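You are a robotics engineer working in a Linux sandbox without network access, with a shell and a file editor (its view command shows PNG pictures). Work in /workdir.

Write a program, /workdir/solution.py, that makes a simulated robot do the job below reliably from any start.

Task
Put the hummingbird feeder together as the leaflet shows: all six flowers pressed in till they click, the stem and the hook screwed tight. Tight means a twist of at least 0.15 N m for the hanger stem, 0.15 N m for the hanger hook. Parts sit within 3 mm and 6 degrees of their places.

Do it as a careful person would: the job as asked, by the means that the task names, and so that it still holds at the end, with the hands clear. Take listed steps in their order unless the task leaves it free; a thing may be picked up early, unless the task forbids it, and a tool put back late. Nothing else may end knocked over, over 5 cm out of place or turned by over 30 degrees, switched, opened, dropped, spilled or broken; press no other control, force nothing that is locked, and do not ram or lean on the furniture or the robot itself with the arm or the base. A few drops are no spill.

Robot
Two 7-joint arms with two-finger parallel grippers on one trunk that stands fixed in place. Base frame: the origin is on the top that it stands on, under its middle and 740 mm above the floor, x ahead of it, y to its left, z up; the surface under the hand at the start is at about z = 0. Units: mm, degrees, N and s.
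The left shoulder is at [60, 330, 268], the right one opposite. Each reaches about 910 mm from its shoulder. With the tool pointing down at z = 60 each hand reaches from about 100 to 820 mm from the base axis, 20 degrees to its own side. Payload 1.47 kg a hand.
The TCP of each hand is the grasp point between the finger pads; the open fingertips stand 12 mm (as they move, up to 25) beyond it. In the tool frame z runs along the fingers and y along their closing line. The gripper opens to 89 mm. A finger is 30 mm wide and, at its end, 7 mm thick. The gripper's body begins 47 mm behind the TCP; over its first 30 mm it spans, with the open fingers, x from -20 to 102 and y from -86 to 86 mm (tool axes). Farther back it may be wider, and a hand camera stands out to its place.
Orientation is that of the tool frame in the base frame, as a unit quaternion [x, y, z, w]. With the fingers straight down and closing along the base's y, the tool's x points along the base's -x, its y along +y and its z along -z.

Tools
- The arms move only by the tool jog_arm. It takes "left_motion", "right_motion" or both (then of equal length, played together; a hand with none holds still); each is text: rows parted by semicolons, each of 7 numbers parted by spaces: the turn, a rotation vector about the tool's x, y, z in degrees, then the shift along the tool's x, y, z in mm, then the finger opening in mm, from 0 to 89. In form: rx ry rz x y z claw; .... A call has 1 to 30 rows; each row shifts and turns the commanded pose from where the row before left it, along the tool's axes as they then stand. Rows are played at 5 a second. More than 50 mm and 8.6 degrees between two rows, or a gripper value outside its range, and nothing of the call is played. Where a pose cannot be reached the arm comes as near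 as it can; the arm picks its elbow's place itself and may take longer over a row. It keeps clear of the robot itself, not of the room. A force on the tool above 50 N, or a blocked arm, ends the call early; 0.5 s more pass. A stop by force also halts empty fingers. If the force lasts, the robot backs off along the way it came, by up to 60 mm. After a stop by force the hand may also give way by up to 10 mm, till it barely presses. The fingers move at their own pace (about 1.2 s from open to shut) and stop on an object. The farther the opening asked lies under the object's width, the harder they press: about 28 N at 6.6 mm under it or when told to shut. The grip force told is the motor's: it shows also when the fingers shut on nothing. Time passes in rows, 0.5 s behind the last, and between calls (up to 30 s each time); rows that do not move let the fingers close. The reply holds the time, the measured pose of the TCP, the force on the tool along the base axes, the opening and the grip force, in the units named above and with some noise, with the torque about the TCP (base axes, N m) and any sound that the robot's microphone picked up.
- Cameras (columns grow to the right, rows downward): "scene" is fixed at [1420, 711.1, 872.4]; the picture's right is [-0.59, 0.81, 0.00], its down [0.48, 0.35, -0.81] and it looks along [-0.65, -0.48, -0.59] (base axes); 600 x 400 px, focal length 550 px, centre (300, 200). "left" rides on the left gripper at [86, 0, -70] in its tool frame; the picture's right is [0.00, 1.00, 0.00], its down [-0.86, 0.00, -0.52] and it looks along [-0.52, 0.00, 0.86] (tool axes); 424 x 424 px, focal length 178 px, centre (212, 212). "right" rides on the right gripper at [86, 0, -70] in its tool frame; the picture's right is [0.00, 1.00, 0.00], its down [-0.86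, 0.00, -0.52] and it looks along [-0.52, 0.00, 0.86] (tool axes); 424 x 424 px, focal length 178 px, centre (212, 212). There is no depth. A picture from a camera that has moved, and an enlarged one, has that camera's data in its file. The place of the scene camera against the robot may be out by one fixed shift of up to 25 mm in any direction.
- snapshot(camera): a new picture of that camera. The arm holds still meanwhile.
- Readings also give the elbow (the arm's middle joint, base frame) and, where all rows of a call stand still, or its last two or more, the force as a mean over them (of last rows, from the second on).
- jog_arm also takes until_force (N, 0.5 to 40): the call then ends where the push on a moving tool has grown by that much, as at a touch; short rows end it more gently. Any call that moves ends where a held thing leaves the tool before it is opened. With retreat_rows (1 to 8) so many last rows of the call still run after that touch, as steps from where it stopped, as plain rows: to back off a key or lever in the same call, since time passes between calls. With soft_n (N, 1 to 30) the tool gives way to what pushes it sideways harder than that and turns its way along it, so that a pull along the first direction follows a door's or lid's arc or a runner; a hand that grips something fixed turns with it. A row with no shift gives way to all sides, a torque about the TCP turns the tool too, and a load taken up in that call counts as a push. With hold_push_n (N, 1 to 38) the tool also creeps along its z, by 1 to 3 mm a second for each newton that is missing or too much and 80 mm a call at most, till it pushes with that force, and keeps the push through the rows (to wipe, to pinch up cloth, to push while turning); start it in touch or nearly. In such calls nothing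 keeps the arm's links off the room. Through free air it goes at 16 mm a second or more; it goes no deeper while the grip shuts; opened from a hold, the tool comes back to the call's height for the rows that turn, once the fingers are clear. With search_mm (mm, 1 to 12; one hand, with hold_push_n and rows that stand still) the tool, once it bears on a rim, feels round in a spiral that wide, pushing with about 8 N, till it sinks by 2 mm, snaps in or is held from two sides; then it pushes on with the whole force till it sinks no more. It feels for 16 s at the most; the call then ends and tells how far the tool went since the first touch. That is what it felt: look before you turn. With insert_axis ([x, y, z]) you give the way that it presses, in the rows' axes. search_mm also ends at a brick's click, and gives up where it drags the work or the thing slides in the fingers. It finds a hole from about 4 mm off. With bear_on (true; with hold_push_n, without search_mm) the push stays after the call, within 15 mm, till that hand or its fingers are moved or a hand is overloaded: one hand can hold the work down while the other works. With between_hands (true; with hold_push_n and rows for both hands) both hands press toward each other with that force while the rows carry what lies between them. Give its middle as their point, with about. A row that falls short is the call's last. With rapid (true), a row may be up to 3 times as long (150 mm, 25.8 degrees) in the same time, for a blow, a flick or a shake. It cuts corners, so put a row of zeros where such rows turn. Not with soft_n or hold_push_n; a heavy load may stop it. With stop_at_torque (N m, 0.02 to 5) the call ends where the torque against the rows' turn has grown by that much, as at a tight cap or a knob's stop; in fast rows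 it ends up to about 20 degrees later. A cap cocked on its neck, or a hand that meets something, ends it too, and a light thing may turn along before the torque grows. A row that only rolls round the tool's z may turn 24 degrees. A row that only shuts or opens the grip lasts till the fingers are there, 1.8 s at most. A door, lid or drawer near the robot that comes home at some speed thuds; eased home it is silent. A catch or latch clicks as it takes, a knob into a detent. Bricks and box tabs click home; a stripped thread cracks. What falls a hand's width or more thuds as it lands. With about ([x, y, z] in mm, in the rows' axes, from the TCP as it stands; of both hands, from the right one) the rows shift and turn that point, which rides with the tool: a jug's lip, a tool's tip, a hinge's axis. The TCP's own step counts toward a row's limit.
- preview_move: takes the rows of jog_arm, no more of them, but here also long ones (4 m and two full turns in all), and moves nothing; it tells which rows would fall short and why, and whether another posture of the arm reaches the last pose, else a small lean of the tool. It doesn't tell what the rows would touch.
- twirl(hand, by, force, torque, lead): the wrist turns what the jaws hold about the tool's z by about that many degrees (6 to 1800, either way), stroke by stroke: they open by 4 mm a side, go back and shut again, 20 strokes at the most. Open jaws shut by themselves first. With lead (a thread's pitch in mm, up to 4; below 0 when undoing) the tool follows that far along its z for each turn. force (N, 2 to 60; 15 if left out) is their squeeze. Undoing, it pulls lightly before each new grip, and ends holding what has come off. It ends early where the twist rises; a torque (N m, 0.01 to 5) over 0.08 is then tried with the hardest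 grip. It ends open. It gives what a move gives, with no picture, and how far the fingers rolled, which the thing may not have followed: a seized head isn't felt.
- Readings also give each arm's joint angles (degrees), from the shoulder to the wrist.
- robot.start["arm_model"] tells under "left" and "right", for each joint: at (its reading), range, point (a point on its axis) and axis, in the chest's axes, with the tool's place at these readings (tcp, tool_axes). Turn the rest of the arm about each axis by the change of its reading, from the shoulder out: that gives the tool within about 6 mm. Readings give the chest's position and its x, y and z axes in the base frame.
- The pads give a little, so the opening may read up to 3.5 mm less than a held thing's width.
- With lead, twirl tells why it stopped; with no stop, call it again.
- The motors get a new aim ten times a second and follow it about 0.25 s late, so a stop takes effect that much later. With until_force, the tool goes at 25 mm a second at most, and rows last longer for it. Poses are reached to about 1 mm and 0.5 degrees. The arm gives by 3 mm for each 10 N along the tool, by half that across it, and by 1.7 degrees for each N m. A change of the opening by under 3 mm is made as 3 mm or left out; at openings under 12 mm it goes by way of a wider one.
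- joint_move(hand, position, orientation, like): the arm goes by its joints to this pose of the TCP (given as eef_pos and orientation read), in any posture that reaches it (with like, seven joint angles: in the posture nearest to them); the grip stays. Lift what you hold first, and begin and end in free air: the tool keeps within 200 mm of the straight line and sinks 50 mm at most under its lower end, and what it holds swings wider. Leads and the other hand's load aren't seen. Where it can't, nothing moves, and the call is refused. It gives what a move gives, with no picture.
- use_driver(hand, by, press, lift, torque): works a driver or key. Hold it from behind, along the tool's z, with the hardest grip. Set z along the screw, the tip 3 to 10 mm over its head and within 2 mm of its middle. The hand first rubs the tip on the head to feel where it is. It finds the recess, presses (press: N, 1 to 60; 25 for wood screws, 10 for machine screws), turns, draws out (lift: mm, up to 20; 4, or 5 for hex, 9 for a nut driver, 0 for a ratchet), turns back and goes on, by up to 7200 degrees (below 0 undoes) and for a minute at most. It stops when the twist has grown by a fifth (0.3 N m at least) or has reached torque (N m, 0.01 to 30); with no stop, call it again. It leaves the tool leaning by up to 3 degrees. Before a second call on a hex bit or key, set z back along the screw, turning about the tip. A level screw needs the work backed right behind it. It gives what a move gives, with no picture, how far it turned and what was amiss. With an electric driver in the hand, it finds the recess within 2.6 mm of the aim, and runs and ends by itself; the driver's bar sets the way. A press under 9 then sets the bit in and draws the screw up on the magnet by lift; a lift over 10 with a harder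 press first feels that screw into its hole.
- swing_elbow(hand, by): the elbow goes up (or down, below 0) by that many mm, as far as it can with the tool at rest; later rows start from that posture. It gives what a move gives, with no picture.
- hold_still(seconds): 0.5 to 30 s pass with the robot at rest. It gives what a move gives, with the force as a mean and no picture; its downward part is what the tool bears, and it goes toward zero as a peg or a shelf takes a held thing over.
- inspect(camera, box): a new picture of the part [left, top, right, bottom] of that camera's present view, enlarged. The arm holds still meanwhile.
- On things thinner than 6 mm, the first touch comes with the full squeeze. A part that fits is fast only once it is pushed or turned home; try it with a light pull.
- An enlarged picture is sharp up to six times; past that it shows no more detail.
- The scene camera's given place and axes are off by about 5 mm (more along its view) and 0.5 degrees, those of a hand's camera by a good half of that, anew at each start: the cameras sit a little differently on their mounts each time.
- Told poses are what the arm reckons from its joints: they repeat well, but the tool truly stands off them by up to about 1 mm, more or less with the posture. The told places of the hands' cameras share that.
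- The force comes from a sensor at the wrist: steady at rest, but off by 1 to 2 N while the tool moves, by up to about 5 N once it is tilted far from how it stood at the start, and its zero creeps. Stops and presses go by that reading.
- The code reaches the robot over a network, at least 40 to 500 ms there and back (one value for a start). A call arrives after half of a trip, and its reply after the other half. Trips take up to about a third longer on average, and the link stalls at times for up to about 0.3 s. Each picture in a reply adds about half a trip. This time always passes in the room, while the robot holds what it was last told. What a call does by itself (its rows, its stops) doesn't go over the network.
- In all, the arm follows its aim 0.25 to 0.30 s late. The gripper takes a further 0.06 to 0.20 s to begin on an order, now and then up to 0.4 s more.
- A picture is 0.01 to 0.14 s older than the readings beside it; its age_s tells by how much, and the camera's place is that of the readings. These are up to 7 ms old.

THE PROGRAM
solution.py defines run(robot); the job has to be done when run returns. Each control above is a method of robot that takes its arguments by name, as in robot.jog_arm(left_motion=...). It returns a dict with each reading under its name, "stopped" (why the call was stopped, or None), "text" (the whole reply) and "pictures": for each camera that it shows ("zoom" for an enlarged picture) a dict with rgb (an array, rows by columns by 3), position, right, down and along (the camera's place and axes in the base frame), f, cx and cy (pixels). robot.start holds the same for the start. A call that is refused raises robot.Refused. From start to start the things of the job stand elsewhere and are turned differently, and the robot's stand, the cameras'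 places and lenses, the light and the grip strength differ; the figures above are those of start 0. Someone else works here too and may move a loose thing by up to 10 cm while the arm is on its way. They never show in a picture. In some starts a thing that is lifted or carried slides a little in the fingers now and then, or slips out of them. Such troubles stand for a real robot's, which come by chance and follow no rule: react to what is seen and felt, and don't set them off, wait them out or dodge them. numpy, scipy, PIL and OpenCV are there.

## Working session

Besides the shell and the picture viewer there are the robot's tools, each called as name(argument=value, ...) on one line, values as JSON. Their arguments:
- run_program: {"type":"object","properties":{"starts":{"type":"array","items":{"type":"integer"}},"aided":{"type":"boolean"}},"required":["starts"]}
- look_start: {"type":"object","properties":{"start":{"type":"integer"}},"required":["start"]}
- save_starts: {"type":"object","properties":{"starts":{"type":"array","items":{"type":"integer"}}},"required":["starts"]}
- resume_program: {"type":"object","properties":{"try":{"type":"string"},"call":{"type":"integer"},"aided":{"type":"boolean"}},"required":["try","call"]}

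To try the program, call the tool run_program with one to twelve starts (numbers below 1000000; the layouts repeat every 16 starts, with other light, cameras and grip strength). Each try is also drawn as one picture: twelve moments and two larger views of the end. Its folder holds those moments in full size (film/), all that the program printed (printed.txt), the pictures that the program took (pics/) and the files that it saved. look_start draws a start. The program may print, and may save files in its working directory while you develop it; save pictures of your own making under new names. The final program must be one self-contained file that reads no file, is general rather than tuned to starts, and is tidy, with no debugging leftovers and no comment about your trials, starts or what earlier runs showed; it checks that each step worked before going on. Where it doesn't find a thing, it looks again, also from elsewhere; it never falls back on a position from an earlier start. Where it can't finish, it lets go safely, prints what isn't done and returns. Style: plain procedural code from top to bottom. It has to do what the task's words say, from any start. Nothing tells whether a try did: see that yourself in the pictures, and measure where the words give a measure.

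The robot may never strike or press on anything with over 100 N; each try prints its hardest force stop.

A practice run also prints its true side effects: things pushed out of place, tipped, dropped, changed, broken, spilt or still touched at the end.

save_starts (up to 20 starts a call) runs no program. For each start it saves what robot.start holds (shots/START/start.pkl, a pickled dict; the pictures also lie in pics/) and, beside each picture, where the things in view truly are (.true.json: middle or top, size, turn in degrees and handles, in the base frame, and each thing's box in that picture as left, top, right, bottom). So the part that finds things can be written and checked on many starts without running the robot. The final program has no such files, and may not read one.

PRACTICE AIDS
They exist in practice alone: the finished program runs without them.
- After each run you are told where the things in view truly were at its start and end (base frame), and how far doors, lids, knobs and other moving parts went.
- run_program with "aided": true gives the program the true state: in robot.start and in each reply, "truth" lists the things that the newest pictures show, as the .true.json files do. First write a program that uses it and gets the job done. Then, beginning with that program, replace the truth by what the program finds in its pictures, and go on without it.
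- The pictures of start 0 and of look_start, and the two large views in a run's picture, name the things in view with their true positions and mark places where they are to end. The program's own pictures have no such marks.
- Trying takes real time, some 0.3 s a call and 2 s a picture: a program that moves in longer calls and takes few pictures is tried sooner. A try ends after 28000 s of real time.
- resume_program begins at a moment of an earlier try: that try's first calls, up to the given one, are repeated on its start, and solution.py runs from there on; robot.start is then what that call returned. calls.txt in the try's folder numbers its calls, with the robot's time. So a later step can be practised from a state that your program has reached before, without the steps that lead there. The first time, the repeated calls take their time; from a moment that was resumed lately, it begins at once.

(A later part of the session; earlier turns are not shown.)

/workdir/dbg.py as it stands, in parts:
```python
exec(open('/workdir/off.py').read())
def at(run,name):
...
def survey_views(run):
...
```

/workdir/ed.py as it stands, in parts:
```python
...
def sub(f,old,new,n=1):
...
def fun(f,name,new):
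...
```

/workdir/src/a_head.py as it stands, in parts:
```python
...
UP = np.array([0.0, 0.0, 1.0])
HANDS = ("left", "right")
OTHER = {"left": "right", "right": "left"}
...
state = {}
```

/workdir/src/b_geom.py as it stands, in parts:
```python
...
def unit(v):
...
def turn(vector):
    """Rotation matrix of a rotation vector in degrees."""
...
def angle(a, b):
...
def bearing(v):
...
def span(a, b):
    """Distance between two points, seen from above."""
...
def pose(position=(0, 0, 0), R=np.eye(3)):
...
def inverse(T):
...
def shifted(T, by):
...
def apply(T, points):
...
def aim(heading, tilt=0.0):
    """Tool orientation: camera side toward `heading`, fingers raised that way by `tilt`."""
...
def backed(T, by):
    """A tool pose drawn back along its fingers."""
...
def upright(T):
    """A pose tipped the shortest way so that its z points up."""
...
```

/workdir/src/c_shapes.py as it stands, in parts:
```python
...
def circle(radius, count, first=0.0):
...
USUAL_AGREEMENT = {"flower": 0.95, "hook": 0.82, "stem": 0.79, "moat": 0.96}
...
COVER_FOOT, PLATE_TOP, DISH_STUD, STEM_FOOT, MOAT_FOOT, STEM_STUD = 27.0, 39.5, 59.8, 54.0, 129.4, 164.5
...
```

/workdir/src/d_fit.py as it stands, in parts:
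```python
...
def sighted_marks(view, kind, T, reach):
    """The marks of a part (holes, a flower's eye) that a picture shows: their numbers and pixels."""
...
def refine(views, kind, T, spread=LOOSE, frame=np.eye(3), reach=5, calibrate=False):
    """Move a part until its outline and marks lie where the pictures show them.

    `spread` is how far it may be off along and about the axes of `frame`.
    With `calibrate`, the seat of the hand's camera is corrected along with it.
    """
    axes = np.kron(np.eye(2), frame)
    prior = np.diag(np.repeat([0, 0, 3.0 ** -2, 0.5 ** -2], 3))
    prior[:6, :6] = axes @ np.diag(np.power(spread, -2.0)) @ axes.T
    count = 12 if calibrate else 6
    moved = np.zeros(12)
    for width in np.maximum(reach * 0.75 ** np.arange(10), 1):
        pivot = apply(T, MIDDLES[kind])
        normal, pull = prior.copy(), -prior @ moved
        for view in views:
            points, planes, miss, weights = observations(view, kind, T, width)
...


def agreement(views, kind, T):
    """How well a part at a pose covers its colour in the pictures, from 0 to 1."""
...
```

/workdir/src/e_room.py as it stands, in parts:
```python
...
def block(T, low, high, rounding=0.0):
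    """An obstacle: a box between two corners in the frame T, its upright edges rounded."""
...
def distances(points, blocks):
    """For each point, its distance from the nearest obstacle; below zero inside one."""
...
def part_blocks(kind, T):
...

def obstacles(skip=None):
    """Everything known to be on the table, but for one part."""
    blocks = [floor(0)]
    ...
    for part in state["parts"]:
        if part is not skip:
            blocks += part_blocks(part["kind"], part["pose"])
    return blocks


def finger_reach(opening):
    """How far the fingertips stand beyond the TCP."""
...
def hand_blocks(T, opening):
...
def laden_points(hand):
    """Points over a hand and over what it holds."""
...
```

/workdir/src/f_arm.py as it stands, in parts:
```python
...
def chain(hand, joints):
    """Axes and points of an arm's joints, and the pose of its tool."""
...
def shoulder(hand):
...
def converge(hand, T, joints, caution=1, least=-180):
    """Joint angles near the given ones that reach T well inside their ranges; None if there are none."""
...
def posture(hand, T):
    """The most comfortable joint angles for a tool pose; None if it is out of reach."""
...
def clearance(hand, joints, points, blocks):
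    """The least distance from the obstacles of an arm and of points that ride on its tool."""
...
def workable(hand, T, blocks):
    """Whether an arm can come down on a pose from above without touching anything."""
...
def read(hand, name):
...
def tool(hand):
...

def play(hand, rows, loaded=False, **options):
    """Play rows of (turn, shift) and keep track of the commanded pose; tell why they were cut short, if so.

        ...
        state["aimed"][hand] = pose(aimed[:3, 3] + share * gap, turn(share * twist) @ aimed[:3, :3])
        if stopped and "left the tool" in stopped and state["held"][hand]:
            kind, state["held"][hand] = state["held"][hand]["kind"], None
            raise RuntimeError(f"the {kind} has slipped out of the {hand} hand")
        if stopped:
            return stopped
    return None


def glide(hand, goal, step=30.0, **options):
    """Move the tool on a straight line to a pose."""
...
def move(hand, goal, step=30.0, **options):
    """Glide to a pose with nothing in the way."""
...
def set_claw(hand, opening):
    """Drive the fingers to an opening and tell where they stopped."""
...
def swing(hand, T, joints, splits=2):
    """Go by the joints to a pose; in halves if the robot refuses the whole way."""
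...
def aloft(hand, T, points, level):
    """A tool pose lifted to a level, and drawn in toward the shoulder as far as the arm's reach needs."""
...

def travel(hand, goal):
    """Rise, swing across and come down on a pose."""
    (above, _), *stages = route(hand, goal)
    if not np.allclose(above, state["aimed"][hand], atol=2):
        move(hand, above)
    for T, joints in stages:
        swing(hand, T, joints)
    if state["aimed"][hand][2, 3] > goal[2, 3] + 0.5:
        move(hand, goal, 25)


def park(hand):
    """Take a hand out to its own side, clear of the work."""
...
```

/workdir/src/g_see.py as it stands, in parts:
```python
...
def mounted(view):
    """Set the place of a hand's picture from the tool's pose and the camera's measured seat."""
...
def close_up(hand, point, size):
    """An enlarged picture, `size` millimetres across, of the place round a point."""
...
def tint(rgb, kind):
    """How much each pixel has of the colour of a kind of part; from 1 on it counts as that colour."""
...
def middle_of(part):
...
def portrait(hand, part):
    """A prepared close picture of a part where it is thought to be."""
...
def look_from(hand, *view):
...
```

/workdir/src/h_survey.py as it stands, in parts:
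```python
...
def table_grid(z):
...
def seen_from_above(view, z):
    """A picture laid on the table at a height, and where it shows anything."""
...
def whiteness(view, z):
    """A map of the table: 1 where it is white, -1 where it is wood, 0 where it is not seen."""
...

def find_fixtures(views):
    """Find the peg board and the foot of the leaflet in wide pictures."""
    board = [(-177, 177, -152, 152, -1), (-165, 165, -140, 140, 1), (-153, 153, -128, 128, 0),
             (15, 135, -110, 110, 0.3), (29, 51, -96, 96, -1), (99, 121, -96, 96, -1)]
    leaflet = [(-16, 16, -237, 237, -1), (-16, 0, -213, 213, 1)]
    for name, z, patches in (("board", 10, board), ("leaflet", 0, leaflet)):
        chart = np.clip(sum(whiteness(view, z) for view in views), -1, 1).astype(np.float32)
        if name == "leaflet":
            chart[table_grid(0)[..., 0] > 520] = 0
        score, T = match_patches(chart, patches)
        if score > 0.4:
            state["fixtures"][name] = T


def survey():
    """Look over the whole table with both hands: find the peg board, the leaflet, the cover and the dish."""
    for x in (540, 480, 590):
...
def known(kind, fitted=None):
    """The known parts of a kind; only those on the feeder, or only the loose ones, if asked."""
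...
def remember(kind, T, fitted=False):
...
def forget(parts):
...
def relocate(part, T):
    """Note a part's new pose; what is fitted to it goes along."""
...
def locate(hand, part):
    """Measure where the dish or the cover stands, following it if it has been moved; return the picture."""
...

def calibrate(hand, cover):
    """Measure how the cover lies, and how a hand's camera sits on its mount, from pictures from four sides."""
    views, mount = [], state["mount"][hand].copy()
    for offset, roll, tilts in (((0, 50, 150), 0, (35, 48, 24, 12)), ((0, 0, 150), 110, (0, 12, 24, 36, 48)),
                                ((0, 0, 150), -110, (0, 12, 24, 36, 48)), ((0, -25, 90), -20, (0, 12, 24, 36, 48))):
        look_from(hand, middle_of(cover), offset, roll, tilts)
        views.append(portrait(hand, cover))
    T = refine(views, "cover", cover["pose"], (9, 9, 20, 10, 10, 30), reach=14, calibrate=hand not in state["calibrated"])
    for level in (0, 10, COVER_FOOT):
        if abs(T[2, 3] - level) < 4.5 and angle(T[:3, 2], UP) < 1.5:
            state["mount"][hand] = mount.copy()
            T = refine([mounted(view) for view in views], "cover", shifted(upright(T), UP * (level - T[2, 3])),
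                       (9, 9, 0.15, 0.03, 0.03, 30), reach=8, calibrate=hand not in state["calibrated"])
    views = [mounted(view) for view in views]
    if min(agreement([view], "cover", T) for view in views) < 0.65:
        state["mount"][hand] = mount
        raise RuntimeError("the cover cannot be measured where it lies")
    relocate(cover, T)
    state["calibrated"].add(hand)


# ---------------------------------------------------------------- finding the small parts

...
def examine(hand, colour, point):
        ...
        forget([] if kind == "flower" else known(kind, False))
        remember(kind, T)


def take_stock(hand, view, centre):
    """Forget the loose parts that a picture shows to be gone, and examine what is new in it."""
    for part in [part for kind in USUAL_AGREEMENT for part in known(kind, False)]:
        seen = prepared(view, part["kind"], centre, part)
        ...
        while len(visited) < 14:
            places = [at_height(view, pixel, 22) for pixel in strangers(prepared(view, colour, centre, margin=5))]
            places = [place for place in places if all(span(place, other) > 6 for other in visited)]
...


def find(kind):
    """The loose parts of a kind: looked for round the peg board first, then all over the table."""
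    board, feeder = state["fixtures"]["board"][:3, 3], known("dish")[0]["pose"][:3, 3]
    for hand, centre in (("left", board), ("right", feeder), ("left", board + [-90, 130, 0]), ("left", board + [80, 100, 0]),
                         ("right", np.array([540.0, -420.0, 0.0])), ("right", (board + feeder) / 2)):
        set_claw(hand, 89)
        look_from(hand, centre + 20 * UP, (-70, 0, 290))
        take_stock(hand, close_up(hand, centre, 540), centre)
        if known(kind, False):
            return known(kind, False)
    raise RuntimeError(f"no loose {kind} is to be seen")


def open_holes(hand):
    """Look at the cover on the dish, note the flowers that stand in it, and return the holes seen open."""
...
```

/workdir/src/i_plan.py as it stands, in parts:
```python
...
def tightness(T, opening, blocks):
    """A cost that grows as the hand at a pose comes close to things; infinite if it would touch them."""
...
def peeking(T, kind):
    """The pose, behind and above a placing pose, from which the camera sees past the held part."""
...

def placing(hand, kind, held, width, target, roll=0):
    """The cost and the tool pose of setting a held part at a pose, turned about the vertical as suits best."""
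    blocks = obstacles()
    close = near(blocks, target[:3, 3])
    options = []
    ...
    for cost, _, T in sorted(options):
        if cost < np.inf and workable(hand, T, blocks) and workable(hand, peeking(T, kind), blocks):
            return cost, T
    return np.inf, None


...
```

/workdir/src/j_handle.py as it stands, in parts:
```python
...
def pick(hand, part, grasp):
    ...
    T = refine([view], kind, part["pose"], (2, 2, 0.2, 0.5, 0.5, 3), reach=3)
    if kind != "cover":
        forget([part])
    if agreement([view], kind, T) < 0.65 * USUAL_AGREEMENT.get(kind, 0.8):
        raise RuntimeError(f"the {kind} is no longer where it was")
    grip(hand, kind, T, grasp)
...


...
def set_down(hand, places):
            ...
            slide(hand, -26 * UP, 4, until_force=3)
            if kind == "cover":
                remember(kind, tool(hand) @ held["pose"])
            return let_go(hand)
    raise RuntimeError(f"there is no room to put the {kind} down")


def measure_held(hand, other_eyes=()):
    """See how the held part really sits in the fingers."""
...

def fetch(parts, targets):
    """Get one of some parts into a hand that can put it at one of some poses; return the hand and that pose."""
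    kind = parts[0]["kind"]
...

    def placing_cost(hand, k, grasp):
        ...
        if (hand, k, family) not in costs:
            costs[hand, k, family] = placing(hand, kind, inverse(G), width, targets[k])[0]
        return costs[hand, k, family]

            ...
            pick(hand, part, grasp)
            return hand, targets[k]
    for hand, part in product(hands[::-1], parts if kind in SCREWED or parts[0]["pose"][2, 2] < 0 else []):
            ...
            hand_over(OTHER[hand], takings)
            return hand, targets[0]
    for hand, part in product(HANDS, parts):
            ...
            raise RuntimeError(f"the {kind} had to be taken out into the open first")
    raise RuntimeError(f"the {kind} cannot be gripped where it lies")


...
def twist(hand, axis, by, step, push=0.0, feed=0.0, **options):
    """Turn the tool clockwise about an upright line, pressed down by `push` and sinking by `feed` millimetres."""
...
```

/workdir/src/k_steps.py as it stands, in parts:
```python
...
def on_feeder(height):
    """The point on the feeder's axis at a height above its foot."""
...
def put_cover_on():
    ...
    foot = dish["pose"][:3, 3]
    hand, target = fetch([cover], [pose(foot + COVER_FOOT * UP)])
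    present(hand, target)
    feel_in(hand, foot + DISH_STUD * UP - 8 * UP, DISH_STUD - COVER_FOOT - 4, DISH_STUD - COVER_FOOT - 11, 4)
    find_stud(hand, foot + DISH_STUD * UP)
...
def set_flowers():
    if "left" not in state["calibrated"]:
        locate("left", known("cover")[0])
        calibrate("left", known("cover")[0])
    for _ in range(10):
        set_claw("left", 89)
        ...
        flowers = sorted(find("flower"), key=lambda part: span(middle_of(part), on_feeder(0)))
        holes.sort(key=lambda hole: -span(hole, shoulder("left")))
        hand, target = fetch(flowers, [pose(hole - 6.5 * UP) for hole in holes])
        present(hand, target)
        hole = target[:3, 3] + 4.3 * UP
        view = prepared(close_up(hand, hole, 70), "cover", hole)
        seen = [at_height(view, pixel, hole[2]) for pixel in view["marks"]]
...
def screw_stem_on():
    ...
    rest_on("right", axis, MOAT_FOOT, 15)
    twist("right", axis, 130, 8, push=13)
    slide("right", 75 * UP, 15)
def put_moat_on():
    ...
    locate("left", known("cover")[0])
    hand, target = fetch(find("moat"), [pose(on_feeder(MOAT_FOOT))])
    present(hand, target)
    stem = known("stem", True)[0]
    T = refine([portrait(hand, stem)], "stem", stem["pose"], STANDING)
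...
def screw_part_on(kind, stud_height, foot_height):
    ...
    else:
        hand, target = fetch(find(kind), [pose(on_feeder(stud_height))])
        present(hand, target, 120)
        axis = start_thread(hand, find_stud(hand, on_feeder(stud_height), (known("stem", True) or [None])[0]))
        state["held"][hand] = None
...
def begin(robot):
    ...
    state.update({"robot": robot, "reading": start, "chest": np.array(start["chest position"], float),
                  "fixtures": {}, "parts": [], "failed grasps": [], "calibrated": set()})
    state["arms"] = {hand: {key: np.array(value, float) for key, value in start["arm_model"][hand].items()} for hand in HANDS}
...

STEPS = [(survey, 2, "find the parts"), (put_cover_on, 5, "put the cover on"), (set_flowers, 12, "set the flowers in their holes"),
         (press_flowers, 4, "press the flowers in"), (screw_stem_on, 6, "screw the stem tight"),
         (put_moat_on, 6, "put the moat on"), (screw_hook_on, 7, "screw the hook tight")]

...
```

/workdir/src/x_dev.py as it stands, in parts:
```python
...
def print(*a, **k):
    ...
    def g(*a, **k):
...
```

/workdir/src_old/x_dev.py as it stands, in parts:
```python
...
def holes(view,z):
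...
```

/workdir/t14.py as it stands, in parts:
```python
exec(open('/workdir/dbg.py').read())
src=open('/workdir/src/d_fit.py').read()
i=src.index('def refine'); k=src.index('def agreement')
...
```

```bash
cd /workdir && cp -r src src_032 && cat > /tmp/p.py <<'EOF'
import sys; sys.path.insert(0,'/workdir')
from ed import *
# boards
fun('h_survey.py','find_fixtures','''
def find_fixtures(views):
    """Find the peg board and the foot of the leaflet in wide pictures; the red cover counts as white."""
    board = [(-177, 177, -152, 152, -1), (-165, 165, -140, 140, 1), (-153, 153, -128, 128, 0),
             (15, 135, -110, 110, 0.3), (29, 51, -96, 96, -2), (99, 121, -96, 96, -2)]
    leaflet = [(-16, 16, -237, 237, -1), (-16, 0, -213, 213, 1)]
    for name, z, patches in (("board", 10, board), ("leaflet", 0, leaflet)):
        chart = np.clip(sum(whiteness(view, z) for view in views), -1, 1).astype(np.float32)
        if name == "leaflet":
            chart[table_grid(0)[..., 0] > 520] = 0
        for colours, shown in [seen_from_above(view, z) for view in views if name == "board"]:
            chart[shown & (tint(colours, "cover") > 1)] = 1
        score, T = match_patches(chart, patches)
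        if score > 0.4:
            state["fixtures"][name] = T
''')
# calibration
sub('d_fit.py','3.0 ** -2, 0.5 ** -2','1.0 ** -2, 0.12 ** -2')
fun('h_survey.py','calibrate','''
def calibrate(hand, cover):
    """Measure how the cover lies from four sides; if it lies level, also how the hand's camera sits on its mount."""
    views, mount, first = [], state["mount"][hand].copy(), hand not in state["calibrated"]
    for offset, roll, tilts in (((0, 50, 150), 0, (35, 48, 24, 12)), ((0, 0, 150), 110, (0, 12, 24, 36, 48)),
                                ((0, 0, 150), -110, (0, 12, 24, 36, 48)), ((0, -25, 90), -20, (0, 12, 24, 36, 48))):
        look_from(hand, middle_of(cover), offset, roll, tilts)
        views.append(portrait(hand, cover))
    T = refine(views, "cover", cover["pose"], (9, 9, 20, 10, 10, 30), reach=14, calibrate=first)
    level = COVER_FOOT if cover["fitted"] else min((0, 10, COVER_FOOT), key=lambda z: abs(T[2, 3] - 2 - z))
    lies_level = cover["fitted"] or (angle(T[:3, 2], UP) < 1.5 and abs(T[2, 3] - 2 - level) < 6)
    if lies_level:
        state["mount"][hand] = mount.copy()
        T = refine([mounted(view) for view in views], "cover", shifted(upright(T), UP * (level - T[2, 3])),
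                   (9, 9, 0.1, 0.03, 0.03, 30), reach=8, calibrate=first)
    if min(agreement([mounted(view)], "cover", T) for view in views) < 0.65:
        state["mount"][hand] = mount
        raise RuntimeError("the cover cannot be measured where it lies")
    relocate(cover, T)
    if lies_level:
        state["calibrated"].add(hand)
''')
sub('k_steps.py','''    if "left" not in state["calibrated"]:
        locate("left", known("cover")[0])
        calibrate("left", known("cover")[0])
''','''    for hand in [hand for hand in HANDS if hand not in state["calibrated"]]:
        set_claw(hand, 89)
        locate(hand, known("cover")[0])
        calibrate(hand, known("cover")[0])
''')
# route
fun('f_arm.py','route','''
def arm_blocks(hand):
    """A hand and its forearm as obstacles."""
    hinges = chain(hand, read(hand, "joint angles"))[1]
    forearm = np.vstack([np.linspace(hinges[3], hinges[4], 5), np.linspace(hinges[4], hinges[6], 3)[1:]])
    return hand_blocks(tool(hand), state["claw"][hand]) + [block(pose(at), [-55] * 3, [55] * 3, 55) for at in forearm]


def passes(points, poses, blocks):
    """Whether points that ride along straight lines between poses get no closer to things than they must."""
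    gaps = [distances(apply(T, points), blocks).min() for a, b in zip(poses, poses[1:]) for T in np.linspace(a, b, 8)]
    return min(gaps) >= min(gaps[0] - 1, gaps[-1] - 1, 12) and max(gaps[0], gaps[-1]) > 0


def route(hand, goal):
    """A way to above a goal, clear of everything: poses to glide out by, then poses and postures to swing to."""
    points, start, now = laden_points(hand), state["aimed"][hand], read(hand, "joint angles")
    other = arm_blocks(OTHER[hand])
    blocks = obstacles() + other
    levels = (135, 200, 260, 340)
    outward = bearing((start[:3, 3] + goal[:3, 3]) / 2 - shoulder(hand))
    detours = [pose(shoulder(hand) + turn(UP * way) @ [far, 0, 70], aim(way, 25))
               for way, far in ((outward, 560), (outward, 660), (bearing(start[:3, 3] - shoulder(hand)), 480), (0, 480))]
    detours = [[]] + [[(T, posture(hand, T))] for T in detours]
    exits = [(backed(start, by), aloft(hand, backed(start, by), points, level)) for by in (0, 80, 160) for level in levels]
    exits = [(way, converge(hand, way[1], now, 0)) for way in exits if passes(points, [start, *way], other)]
    exits = [(way, posture(hand, way[1]) if joints is None else joints) for way, joints in exits]
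    lasts = [aloft(hand, goal, points, level) for level in levels]
    lasts = [(T, posture(hand, T)) for T in lasts if passes(points, [T, goal], other)]
    best = (0, None)
    for detour, first, last in product(detours, exits, lasts):
        stages = [first, *detour, last]
        if all(joints is not None for _, joints in stages):
            path = [joints for (_, a), (_, b) in zip(stages, stages[1:]) for joints in np.linspace(a, b, 14)[1:-1]]
            best = max(best, (min(clearance(hand, joints, points, blocks) for joints in path), stages), key=lambda way: way[0])
            if best[0] > 12:
                break
    if best[1] is None:
        raise RuntimeError(f"the {hand} arm has no free way")
    return best[1][0][0], best[1][1:]
''')
fun('f_arm.py','travel','''
def travel(hand, goal):
    """Rise, swing across and come down on a pose."""
    way_out, stages = route(hand, goal)
    for T in way_out:
        if not np.allclose(T, state["aimed"][hand], atol=2):
            move(hand, T)
    for T, joints in stages:
        swing(hand, T, joints)
    if state["aimed"][hand][2, 3] > goal[2, 3] + 0.5:
        move(hand, goal, 25)
''')
sub('f_arm.py','''        if stopped and "left the tool" in stopped and state["held"][hand]:
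            kind, state["held"][hand] = state["held"][hand]["kind"], None
            raise RuntimeError(f"the {kind} has slipped out of the {hand} hand")
        if stopped:
            return stopped
''','''        if stopped:
            check_slip(hand, stopped)
            return stopped
''')
sub('f_arm.py','''def play(hand''','''def check_slip(hand, stopped):
    if "left the tool" in stopped and state["held"][hand]:
        kind, state["held"][hand] = state["held"][hand]["kind"], None
        raise RuntimeError(f"the {kind} has slipped out of the {hand} hand")


def play(hand''')
sub('f_arm.py','''    if stopped:
        raise RuntimeError(f"the {hand} arm was stopped''','''    if stopped:
        check_slip(hand, stopped)
        raise RuntimeError(f"the {hand} arm was stopped''')
# reach margin, several targets
sub('i_plan.py','''def placing(hand, kind, held, width, target, roll=0):
    """The cost and the tool pose of setting a held part at a pose, turned about the vertical as suits best."""
    blocks = obstacles()
''','''def placing(hand, kind, held, width, target, roll=0, spare=0):
    """The cost and the tool pose of setting a held part at a pose, turned about the vertical as suits best.

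    The arm must have `spare` millimetres of reach left there.
    """
    blocks, farther = obstacles(), spare * unit((target[:3, 3] - shoulder(hand)) * [1, 1, 0])
''')
sub('i_plan.py','''        if cost < np.inf and workable(hand, T, blocks) and workable(hand, peeking(T, kind), blocks):
''','''        if cost < np.inf and all(workable(hand, stage, blocks) for stage in (shifted(T, farther), peeking(T, kind))):
''')
sub('j_handle.py','placing(hand, kind, inverse(G), width, targets[k])[0]','placing(hand, kind, inverse(G), width, targets[k], spare=8)[0]')
sub('j_handle.py','one of some poses; return the hand and that pose."""','one of some poses; return that hand."""')
sub('j_handle.py','return hand, targets[k]','return hand')
sub('j_handle.py','return hand, targets[0]','return hand')
fun('j_handle.py','present','''
def present(hand, targets, roll=0):
    """Carry the held part to where the camera sees both it and the first of some poses in reach; return that pose."""
    held = state["held"][hand]
    for target in targets:
        T = placing(hand, held["kind"], held["pose"], held["width"], target, roll)[1]
        if T is not None:
            travel(hand, shifted(peeking(T, held["kind"]), UP * 25 * (held["kind"] in ("cover", "moat"))))
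            measure_held(hand)
            return target
    raise RuntimeError(f"the {held['kind']} cannot be brought to its place")
''')
sub('k_steps.py','''    hand, target = fetch([cover], [pose(foot + COVER_FOOT * UP)])
    present(hand, target)
''','''    targets = [pose(foot + COVER_FOOT * UP)]
    hand = fetch([cover], targets)
    present(hand, targets)
''')
sub('k_steps.py','''        holes.sort(key=lambda hole: -span(hole, shoulder("left")))
        hand, target = fetch(flowers, [pose(hole - 6.5 * UP) for hole in holes])
        present(hand, target)
        hole = target[:3, 3] + 4.3 * UP
''','''        targets = [pose(hole - 6.5 * UP) for hole in sorted(holes, key=lambda hole: -span(hole, shoulder("left")))]
        hand = fetch(flowers, targets)
        hole = present(hand, targets)[:3, 3] + 4.3 * UP
''')
sub('k_steps.py','''    hand, target = fetch(find("moat"), [pose(on_feeder(MOAT_FOOT))])
    present(hand, target)
''','''    targets = [pose(on_feeder(MOAT_FOOT))]
    hand = fetch(find("moat"), targets)
    present(hand, targets)
''')
sub('k_steps.py','''        hand, target = fetch(find(kind), [pose(on_feeder(stud_height))])
        present(hand, target, 120)
''','''        targets = [pose(on_feeder(stud_height))]
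        hand = fetch(find(kind), targets)
        present(hand, targets, 120)
''')
sub('k_steps.py','twist("right", axis, 130, 8, push=13)','twist("right", axis, 110, 8, push=12.5)')
# moved cover
sub('j_handle.py','''    if kind != "cover":
        forget([part])
    if agreement([view], kind, T) < 0.65 * USUAL_AGREEMENT.get(kind, 0.8):
''','''    if kind == "cover":
        there = agreement([view], kind, T) > 0.8 or len(sighted_marks(view, kind, T, 2)) > 1
    else:
        there = agreement([view], kind, T) > 0.65 * USUAL_AGREEMENT[kind]
        forget([part])
    if not there:
''')
# parts under the ring
sub('h_survey.py','''        remember(kind, T)


def take_stock''','''        remember(kind, T)
    else:
        state["unclear"].append(point)


def take_stock''')
sub('h_survey.py','margin=5','margin=7')
fun('h_survey.py','find','''
def find(kind):
    """The loose parts of a kind: looked for round the peg board first, then all over the table."""
    board, feeder = state["fixtures"]["board"][:3, 3], known("dish")[0]["pose"][:3, 3]
    for hand, centre in (("left", board), ("right", feeder), ("left", board + [-90, 130, 0]), ("left", board + [80, 100, 0]),
                         ("left", feeder), ("right", np.array([540.0, -420.0, 0.0])), ("right", (board + feeder) / 2)):
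        set_claw(hand, 89)
        look_from(hand, centre + 20 * UP, (-70, 0, 290))
        take_stock(hand, close_up(hand, centre, 540), centre)
        if known(kind, False):
            return known(kind, False)
    shove_feeder(state["unclear"])
    raise RuntimeError(f"no loose {kind} is to be seen")
''')
sub('j_handle.py','''    raise RuntimeError(f"the {kind} cannot be gripped where it lies")
''','''    shove_feeder([middle_of(part) for part in parts if kind != "cover" and middle_of(part)[2] < PLATE_TOP])
    raise RuntimeError(f"the {kind} cannot be gripped where it lies")
''')
sub('j_handle.py','''def fetch(parts''','''def shove_feeder(places):
    """If something lies under the feeder's perch ring at one of some places, push the feeder away from it by the ring."""
    centre, state["unclear"] = on_feeder(0), []
    places = [place for place in places if 65 < span(place, centre) < 150]
    if not places:
        return
    place = places[-1] * [1, 1, 0]
    loose = [one for part in state["parts"] if not part["fitted"] for one in part_blocks(part["kind"], part["pose"])]
    blocks = obstacles(*state["parts"]) + loose + [block(pose(place), (-18, -18, 0), (18, 18, 30), 18)]
    outline = np.vstack([circle(70, 24) + 5 * UP, circle(107, 24) + 32 * UP])
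    pushes = [far * way for far in (70, 45) for way in circle(1, 24) if way @ (centre - place) > 0
              and distances(centre + far * way + outline, blocks[:-1]).min() > 1]
    for push, hand, roll in product(sorted(pushes, key=lambda push: -span(centre + push, place)), HANDS[::-1], (90, -90, 180)):
        T = pose(centre - 132 * unit(push) + UP * (20 + finger_reach(0)), aim(bearing(push) + roll))
        ways = [shifted(T, share * (push + 15 * unit(push))) for share in (0, 0.25, 0.5, 0.75, 1)]
        if all(tightness(way, 0, blocks) < np.inf for way in ways) and all(workable(hand, way, blocks) for way in ways[::4]):
            park(OTHER[hand])
            set_claw(hand, 0)
            travel(hand, shifted(T, 30 * UP))
            if not glide(hand, T, 5, until_force=4):
                glide(hand, ways[-1], 5, until_force=7)
            move(hand, shifted(state["aimed"][hand], 50 * UP - 8 * unit(push)))
            set_claw(hand, 89)
            locate(hand, known("cover")[0])
            return


def fetch(parts''')
sub('e_room.py','''def obstacles(skip=None):
    """Everything known to be on the table, but for one part."""''','''def obstacles(*skipped):
    """Everything known to be on the table, but for some parts."""''')
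sub('e_room.py','        if part is not skip:\n            blocks','        if all(part is not skip for skip in skipped):\n            blocks')
sub('j_handle.py','''    loose = [one for part in state["parts"] if not part["fitted"] for one in part_blocks(part["kind"], part["pose"])]
    blocks = obstacles(*state["parts"]) + loose + [block(pose(place), (-18, -18, 0), (18, 18, 30), 18)]
    outline = np''','''    blocks = obstacles(*[part for part in state["parts"] if part["fitted"] or span(middle_of(part), place) < 1])
    blocks.append(block(pose(place), (-18, -18, 0), (18, 18, 30), 18))
    rims = np''')
sub('j_handle.py','far * way + outline,','far * way + rims,')
sub('k_steps.py','"failed grasps": [],','"failed grasps": [], "unclear": [],')
sub('k_steps.py','(set_flowers, 12,','(set_flowers, 16,')
sub('k_steps.py','(screw_stem_on, 6,','(screw_stem_on, 8,')
sub('k_steps.py','(put_moat_on, 6,','(put_moat_on, 8,')
sub('k_steps.py','(screw_hook_on, 7,','(screw_hook_on, 10,')
sub('k_steps.py','(put_cover_on, 5,','(put_cover_on, 6,')
EOF
python3 /tmp/p.py && cat > t16.py <<'EOF'
exec(open('/workdir/dbg.py').read())
_m=match_patches
def match_patches(chart,patches):
    s,T=_m(chart,patches)
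    if len(patches)>2:
        c2=chart.copy(); g=table_grid(0); c2[np.hypot(g[...,0]-T[0,3],g[...,1]-T[1,3])<230]=0
        out.append('%.2f/%.2f%s'%(s,_m(c2,patches)[0],T[:2,3]))
    return s,T
out=[]
for run in sorted(p.split('/')[-1] for p in glob.glob('runs/032_*')+glob.glob('runs/021_*')):
    state['fixtures']={}; find_fixtures(survey_views(run))
print(' '.join(out))
EOF
python3 t16.py; cat t10.py
```

```text
0.68/0.30[514. 304.] 0.68/0.31[562. 160.] 0.75/0.36[522. 304.] 0.80/0.30[572. 202.] 0.77/0.35[470. 202.] 0.79/0.29[572. 156.] 0.76/0.32[532. 250.] 0.80/0.28[566. 106.] 0.73/0.30[586. 202.] 0.73/0.36[466. 202.] 0.73/0.29[570. 152.] 0.74/0.31[566. 150.] 0.71/0.31[534. 248.] 0.77/0.29[570. 204.] 0.80/0.38[524. 308.] 0.71/0.32[562. 158.] 0.66/0.32[570. 168.] 0.76/0.32[572. 154.] 0.73/0.28[568. 204.] 0.78/0.36[524. 298.]
exec(open('/workdir/off.py').read())
import types
fits=pickle.load(open('v/fits.pkl','rb'))
for r in RUNS:
    n=int(r.split('start')[1]); st=pickle.load(open('shots/%d/start.pkl'%(n%16),'rb'))
    begin(types.SimpleNamespace(start=st)); L,T=load(r)
    for nm,key,off in(('board','peg',0),('leaflet','leaflet',92)):
        b=[t for t in T if key in t['name']][0]; state['fixtures'][nm]=pose([*b['centre'][:2],0],turn(UP*(b['yaw']-90)))@pose([off,0,0])
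    d=np.array([t for t in T if 'dish' in t['name']][0]['centre'])*[1,1,0]
    remember('dish',pose(d),True); remember('cover',pose(d+27*UP),True)
    for (rr,k),F in fits.items():
        if rr==r: remember(k.split()[0],F)
    out='L%d'%(n%16); t0=time.time()
    def pick(h,p,g):
        global out
        out+=' %s%s%s/%.0f'%(h[0],p['kind'][0],g[3][1:] if g[3] else 'ROUGH',angle((p['pose']@g[0])[:3,2],-UP)); forget([p])
    def hand_over(*a):
        global out; out+='>'
    def set_down(h,pl):
        global out; out+='v%d'%len(pl)
    holes=list(d+circle(54.1,6)+33*UP); holes.sort(key=lambda h:-span(h,shoulder('left')))
    for kind,z in [('flower',0)]*6+[('stem',60),('moat',129.4),('hook',164.5)]:
        try:
            h,t=fetch(known(kind,False),[pose(x) for x in holes] if kind=='flower' else [pose(d+z*UP)])
            if kind=='flower': holes=[x for x in holes if span(x,t[:3,3])>1]
            remember(kind,pose(d+54*UP) if kind=='stem' else t,True)
        except RuntimeError as e: out+=' !'+str(e)[-12:]
    print(out.replace(', ',','),'%.0fs'%(time.time()-t0),flush=True)
```

```bash
cd /workdir && ls && wc -l src/*.py
```

```text
__pycache__
cal1.py
dbg.py
e.py
ed.py
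fitshape.py
gather.py
lib0.py
mk.sh
mont.py
off.py
pics
runs
shots
shp.py
solution.py
src
src_032
src_old
start0
t1.py
t10.py
t11.py
t12.py
t13.py
t14.py
t15.py
t16.py
t17.py
t18.py
t2.py
t3.py
t4.py
t5.py
t6.py
t7.py
t8.py
t9.py
v
   21 src/a_head.py
   69 src/b_geom.py
   72 src/c_shapes.py
  209 src/d_fit.py
   96 src/e_room.py
  243 src/f_arm.py
  136 src/g_see.py
  289 src/h_survey.py
  148 src/i_plan.py
  295 src/j_handle.py
  184 src/k_steps.py
  113 src/x_dev.py
 1875 total
```

```bash
cd /workdir && cat src/a_head.py src/b_geom.py src/c_shapes.py
```

```text
"""Puts the hummingbird feeder together: cover, six flowers, stem, ant moat, hook.

Poses are 4 x 4 matrices in the base frame, in millimetres; angles are in degrees.
A step that fails raises RuntimeError; the hands are then freed and the step is tried afresh.
"""
import heapq
from functools import cache
from itertools import product

import cv2
import numpy as np
from scipy import ndimage
from scipy.spatial.transform import Rotation

UP = np.array([0.0, 0.0, 1.0])
HANDS = ("left", "right")
OTHER = {"left": "right", "right": "left"}
CAMERA_PLACE = np.array([86.0, 0.0, -70.0])
CAMERA_AXES = np.array([[0.0, 1.0, 0.0], [-0.856, 0.0, -0.517], [-0.517, 0.0, 0.856]])

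state = {}


# ---------------------------------------------------------------- geometry

def unit(v):
    return v / np.linalg.norm(v)


def wrap(degrees):
    return (degrees + 180) % 360 - 180


def turn(vector):
    """Rotation matrix of a rotation vector in degrees."""
    return cv2.Rodrigues(np.radians(np.asarray(vector, float)))[0]


def turn_vector(R):
    return Rotation.from_matrix(R).as_rotvec(degrees=True)


def angle(a, b):
    return np.degrees(np.arccos(np.clip(unit(a) @ unit(b), -1, 1)))


def bearing(v):
    return np.degrees(np.arctan2(v[1], v[0]))


def span(a, b):
    """Distance between two points, seen from above."""
    return np.hypot(*(a - b)[:2])


def pose(position=(0, 0, 0), R=np.eye(3)):
    T = np.eye(4)
    T[:3, :3], T[:3, 3] = R, position
    return T


def inverse(T):
    return pose(-T[:3, :3].T @ T[:3, 3], T[:3, :3].T)


def shifted(T, by):
    return pose(T[:3, 3] + by, T[:3, :3])


def apply(T, points):
    return np.asarray(points, float) @ T[:3, :3].T + T[:3, 3]


def aim(heading, tilt=0.0):
    """Tool orientation: camera side toward `heading`, fingers raised that way by `tilt`."""
    return turn(UP * heading) @ turn([0, -tilt, 0]) @ np.diag([1.0, -1.0, -1.0])


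def heading_of(T):
    return wrap(bearing(T[:3, 1]) + 90)


def backed(T, by):
    """A tool pose drawn back along its fingers."""
    return shifted(T, -by * T[:3, 2])


def upright(T):
    """A pose tipped the shortest way so that its z points up."""
    return pose(T[:3, 3], Rotation.align_vectors([UP], [T[:3, 2]])[0].as_matrix() @ T[:3, :3])


# ---------------------------------------------------------------- shapes of the parts
# A shape is a list of convex pieces. Its origin is the middle of its foot, its z its axis.

def lathe(profile, centre=(0.0, 0.0), sides=32):
    a = np.linspace(0, 2 * np.pi, sides, endpoint=False)
    return np.vstack([np.column_stack([centre[0] + r * np.cos(a), centre[1] + r * np.sin(a), 0 * a + z])
                      for r, z in profile])


def circle(radius, count, first=0.0):
    a = np.radians(first) + np.arange(count) * 2 * np.pi / count
    return np.column_stack([radius * np.cos(a), radius * np.sin(a), 0 * a])


def wire(corners, radius):
    ball = lathe([(radius * np.cos(a), radius * np.sin(a)) for a in np.radians([-75, -40, 0, 40, 75])], sides=10)
    return [np.vstack([ball + a, ball + b]) for a, b in zip(corners, corners[1:])]


PETAL = [(4.9, 13.2), (7.7, 16.8), (8.4, 20.7), (6.3, 23.1)]
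BOW = [(12.9 * np.sin(a), 0, 37.9 - 12.9 * np.cos(a)) for a in np.radians(np.linspace(43, 269, 8))]
SHAPES = {
    "flower": [lathe([(3.8, 0), (4.35, 0.6), (4.35, 10)]), lathe([(7.85, 8), (9.1, 14)])]
              + [lathe(PETAL, centre) for centre in circle(7.65, 5)],
    "hook": [lathe([(10.3, 0), (11, 0.7), (11, 10.5), (10.3, 11.2), (1.5, 15.5)])]
            + wire([(0, 0, 13.5), (0, 0, 21.6)] + BOW, 2.15),
    "moat": [lathe([(26.9, 3), (28, 27)], sides=48), lathe([(8, 0), (8, 30)])],
    "stem": [lathe([(12, 0), (12.8, 0.8), (12.8, 13.3), (12, 14.1)]), lathe([(9, 14), (5, 19)]),
             lathe([(5, 14), (5, 72)]), lathe([(10, 71.3), (10, 75.4)]), lathe([(2.8, 75), (2.8, 109.3), (1.8, 110.5)])],
    "cover": [lathe([(80, 7), (80, 8.2), (76, 12.5)], sides=96)],
    "stud": [lathe([(2.8, -5.3), (2.8, -1.2), (1.8, 0)])],
    "dish": [lathe([(11.1, 4.2), (8, 35.8)]), lathe([(2.8, 35), (2.8, 58.6), (1.8, 59.8)])],
}
MIDDLES = {kind: (np.vstack(pieces).min(0) + np.vstack(pieces).max(0)) / 2 * UP for kind, pieces in SHAPES.items()}
MARKS = {"flower": [20.4 * UP], "cover": circle(54.1, 6) + 10.3 * UP}
GOLDEN = ("flower", "hook", "stem")
SCREWED = ("stem", "hook")
USUAL_AGREEMENT = {"flower": 0.95, "hook": 0.82, "stem": 0.79, "moat": 0.96}

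# The room that a part takes, as rounded boxes: half length, half width, bottom, top.
BOUNDS = {
    "dish": [(76, 76, 0, 36), (9, 9, 0, 60)],
    "cover": [(105, 105, 0, 12.5), (16, 16, 0, 27)],
    "flower": [(16, 16, 13, 23), (9, 9, 0, 14)],
    "stem": [(13, 13, 0, 19), (10, 10, 0, 76), (4, 4, 0, 111)],
    "moat": [(28, 28, 0, 30)],
    "hook": [(11, 11, 0, 15), (15, 3, 20, 53)],
}

# Where a part can be gripped: height on its axis, width there, and how much less it is liked.
GRIPS = {
    "cover": [(21, 31, 0)],
    "flower": [(19, 29.5, 0), (4, 8.7, 6)],
    "stem": [(73.3, 20, 0), (7, 25.6, 0), (40, 10, 1)],
    "moat": [(19, 55.5, 0)],
    "hook": [(38, 4.3, 0), (5.6, 22, 0)],
}

# Heights on the finished feeder, above the table.
COVER_FOOT, PLATE_TOP, DISH_STUD, STEM_FOOT, MOAT_FOOT, STEM_STUD = 27.0, 39.5, 59.8, 54.0, 129.4, 164.5
HOOK_FOOT, HOOK_TOP = 159.4, 212.3

# For each screwed part, the twist in N m that it must resist in the grip, and the millimetres of push
# that keep the feeder from turning meanwhile. The grip slips on the stem, so the fingertips finish it.
# The hook's twist, well above the 0.15 asked, also passes through the stem and so proves both.
TIGHTENING = {"stem": (0.11, 7), "hook": (0.24, 16)}

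# How far a pose may be off in a fit: along x, y, z and about them.
LOOSE = (9, 9, 9, 30, 30, 30)
STANDING = (9, 9, 0.02, 0.02, 0.02, 30)
```

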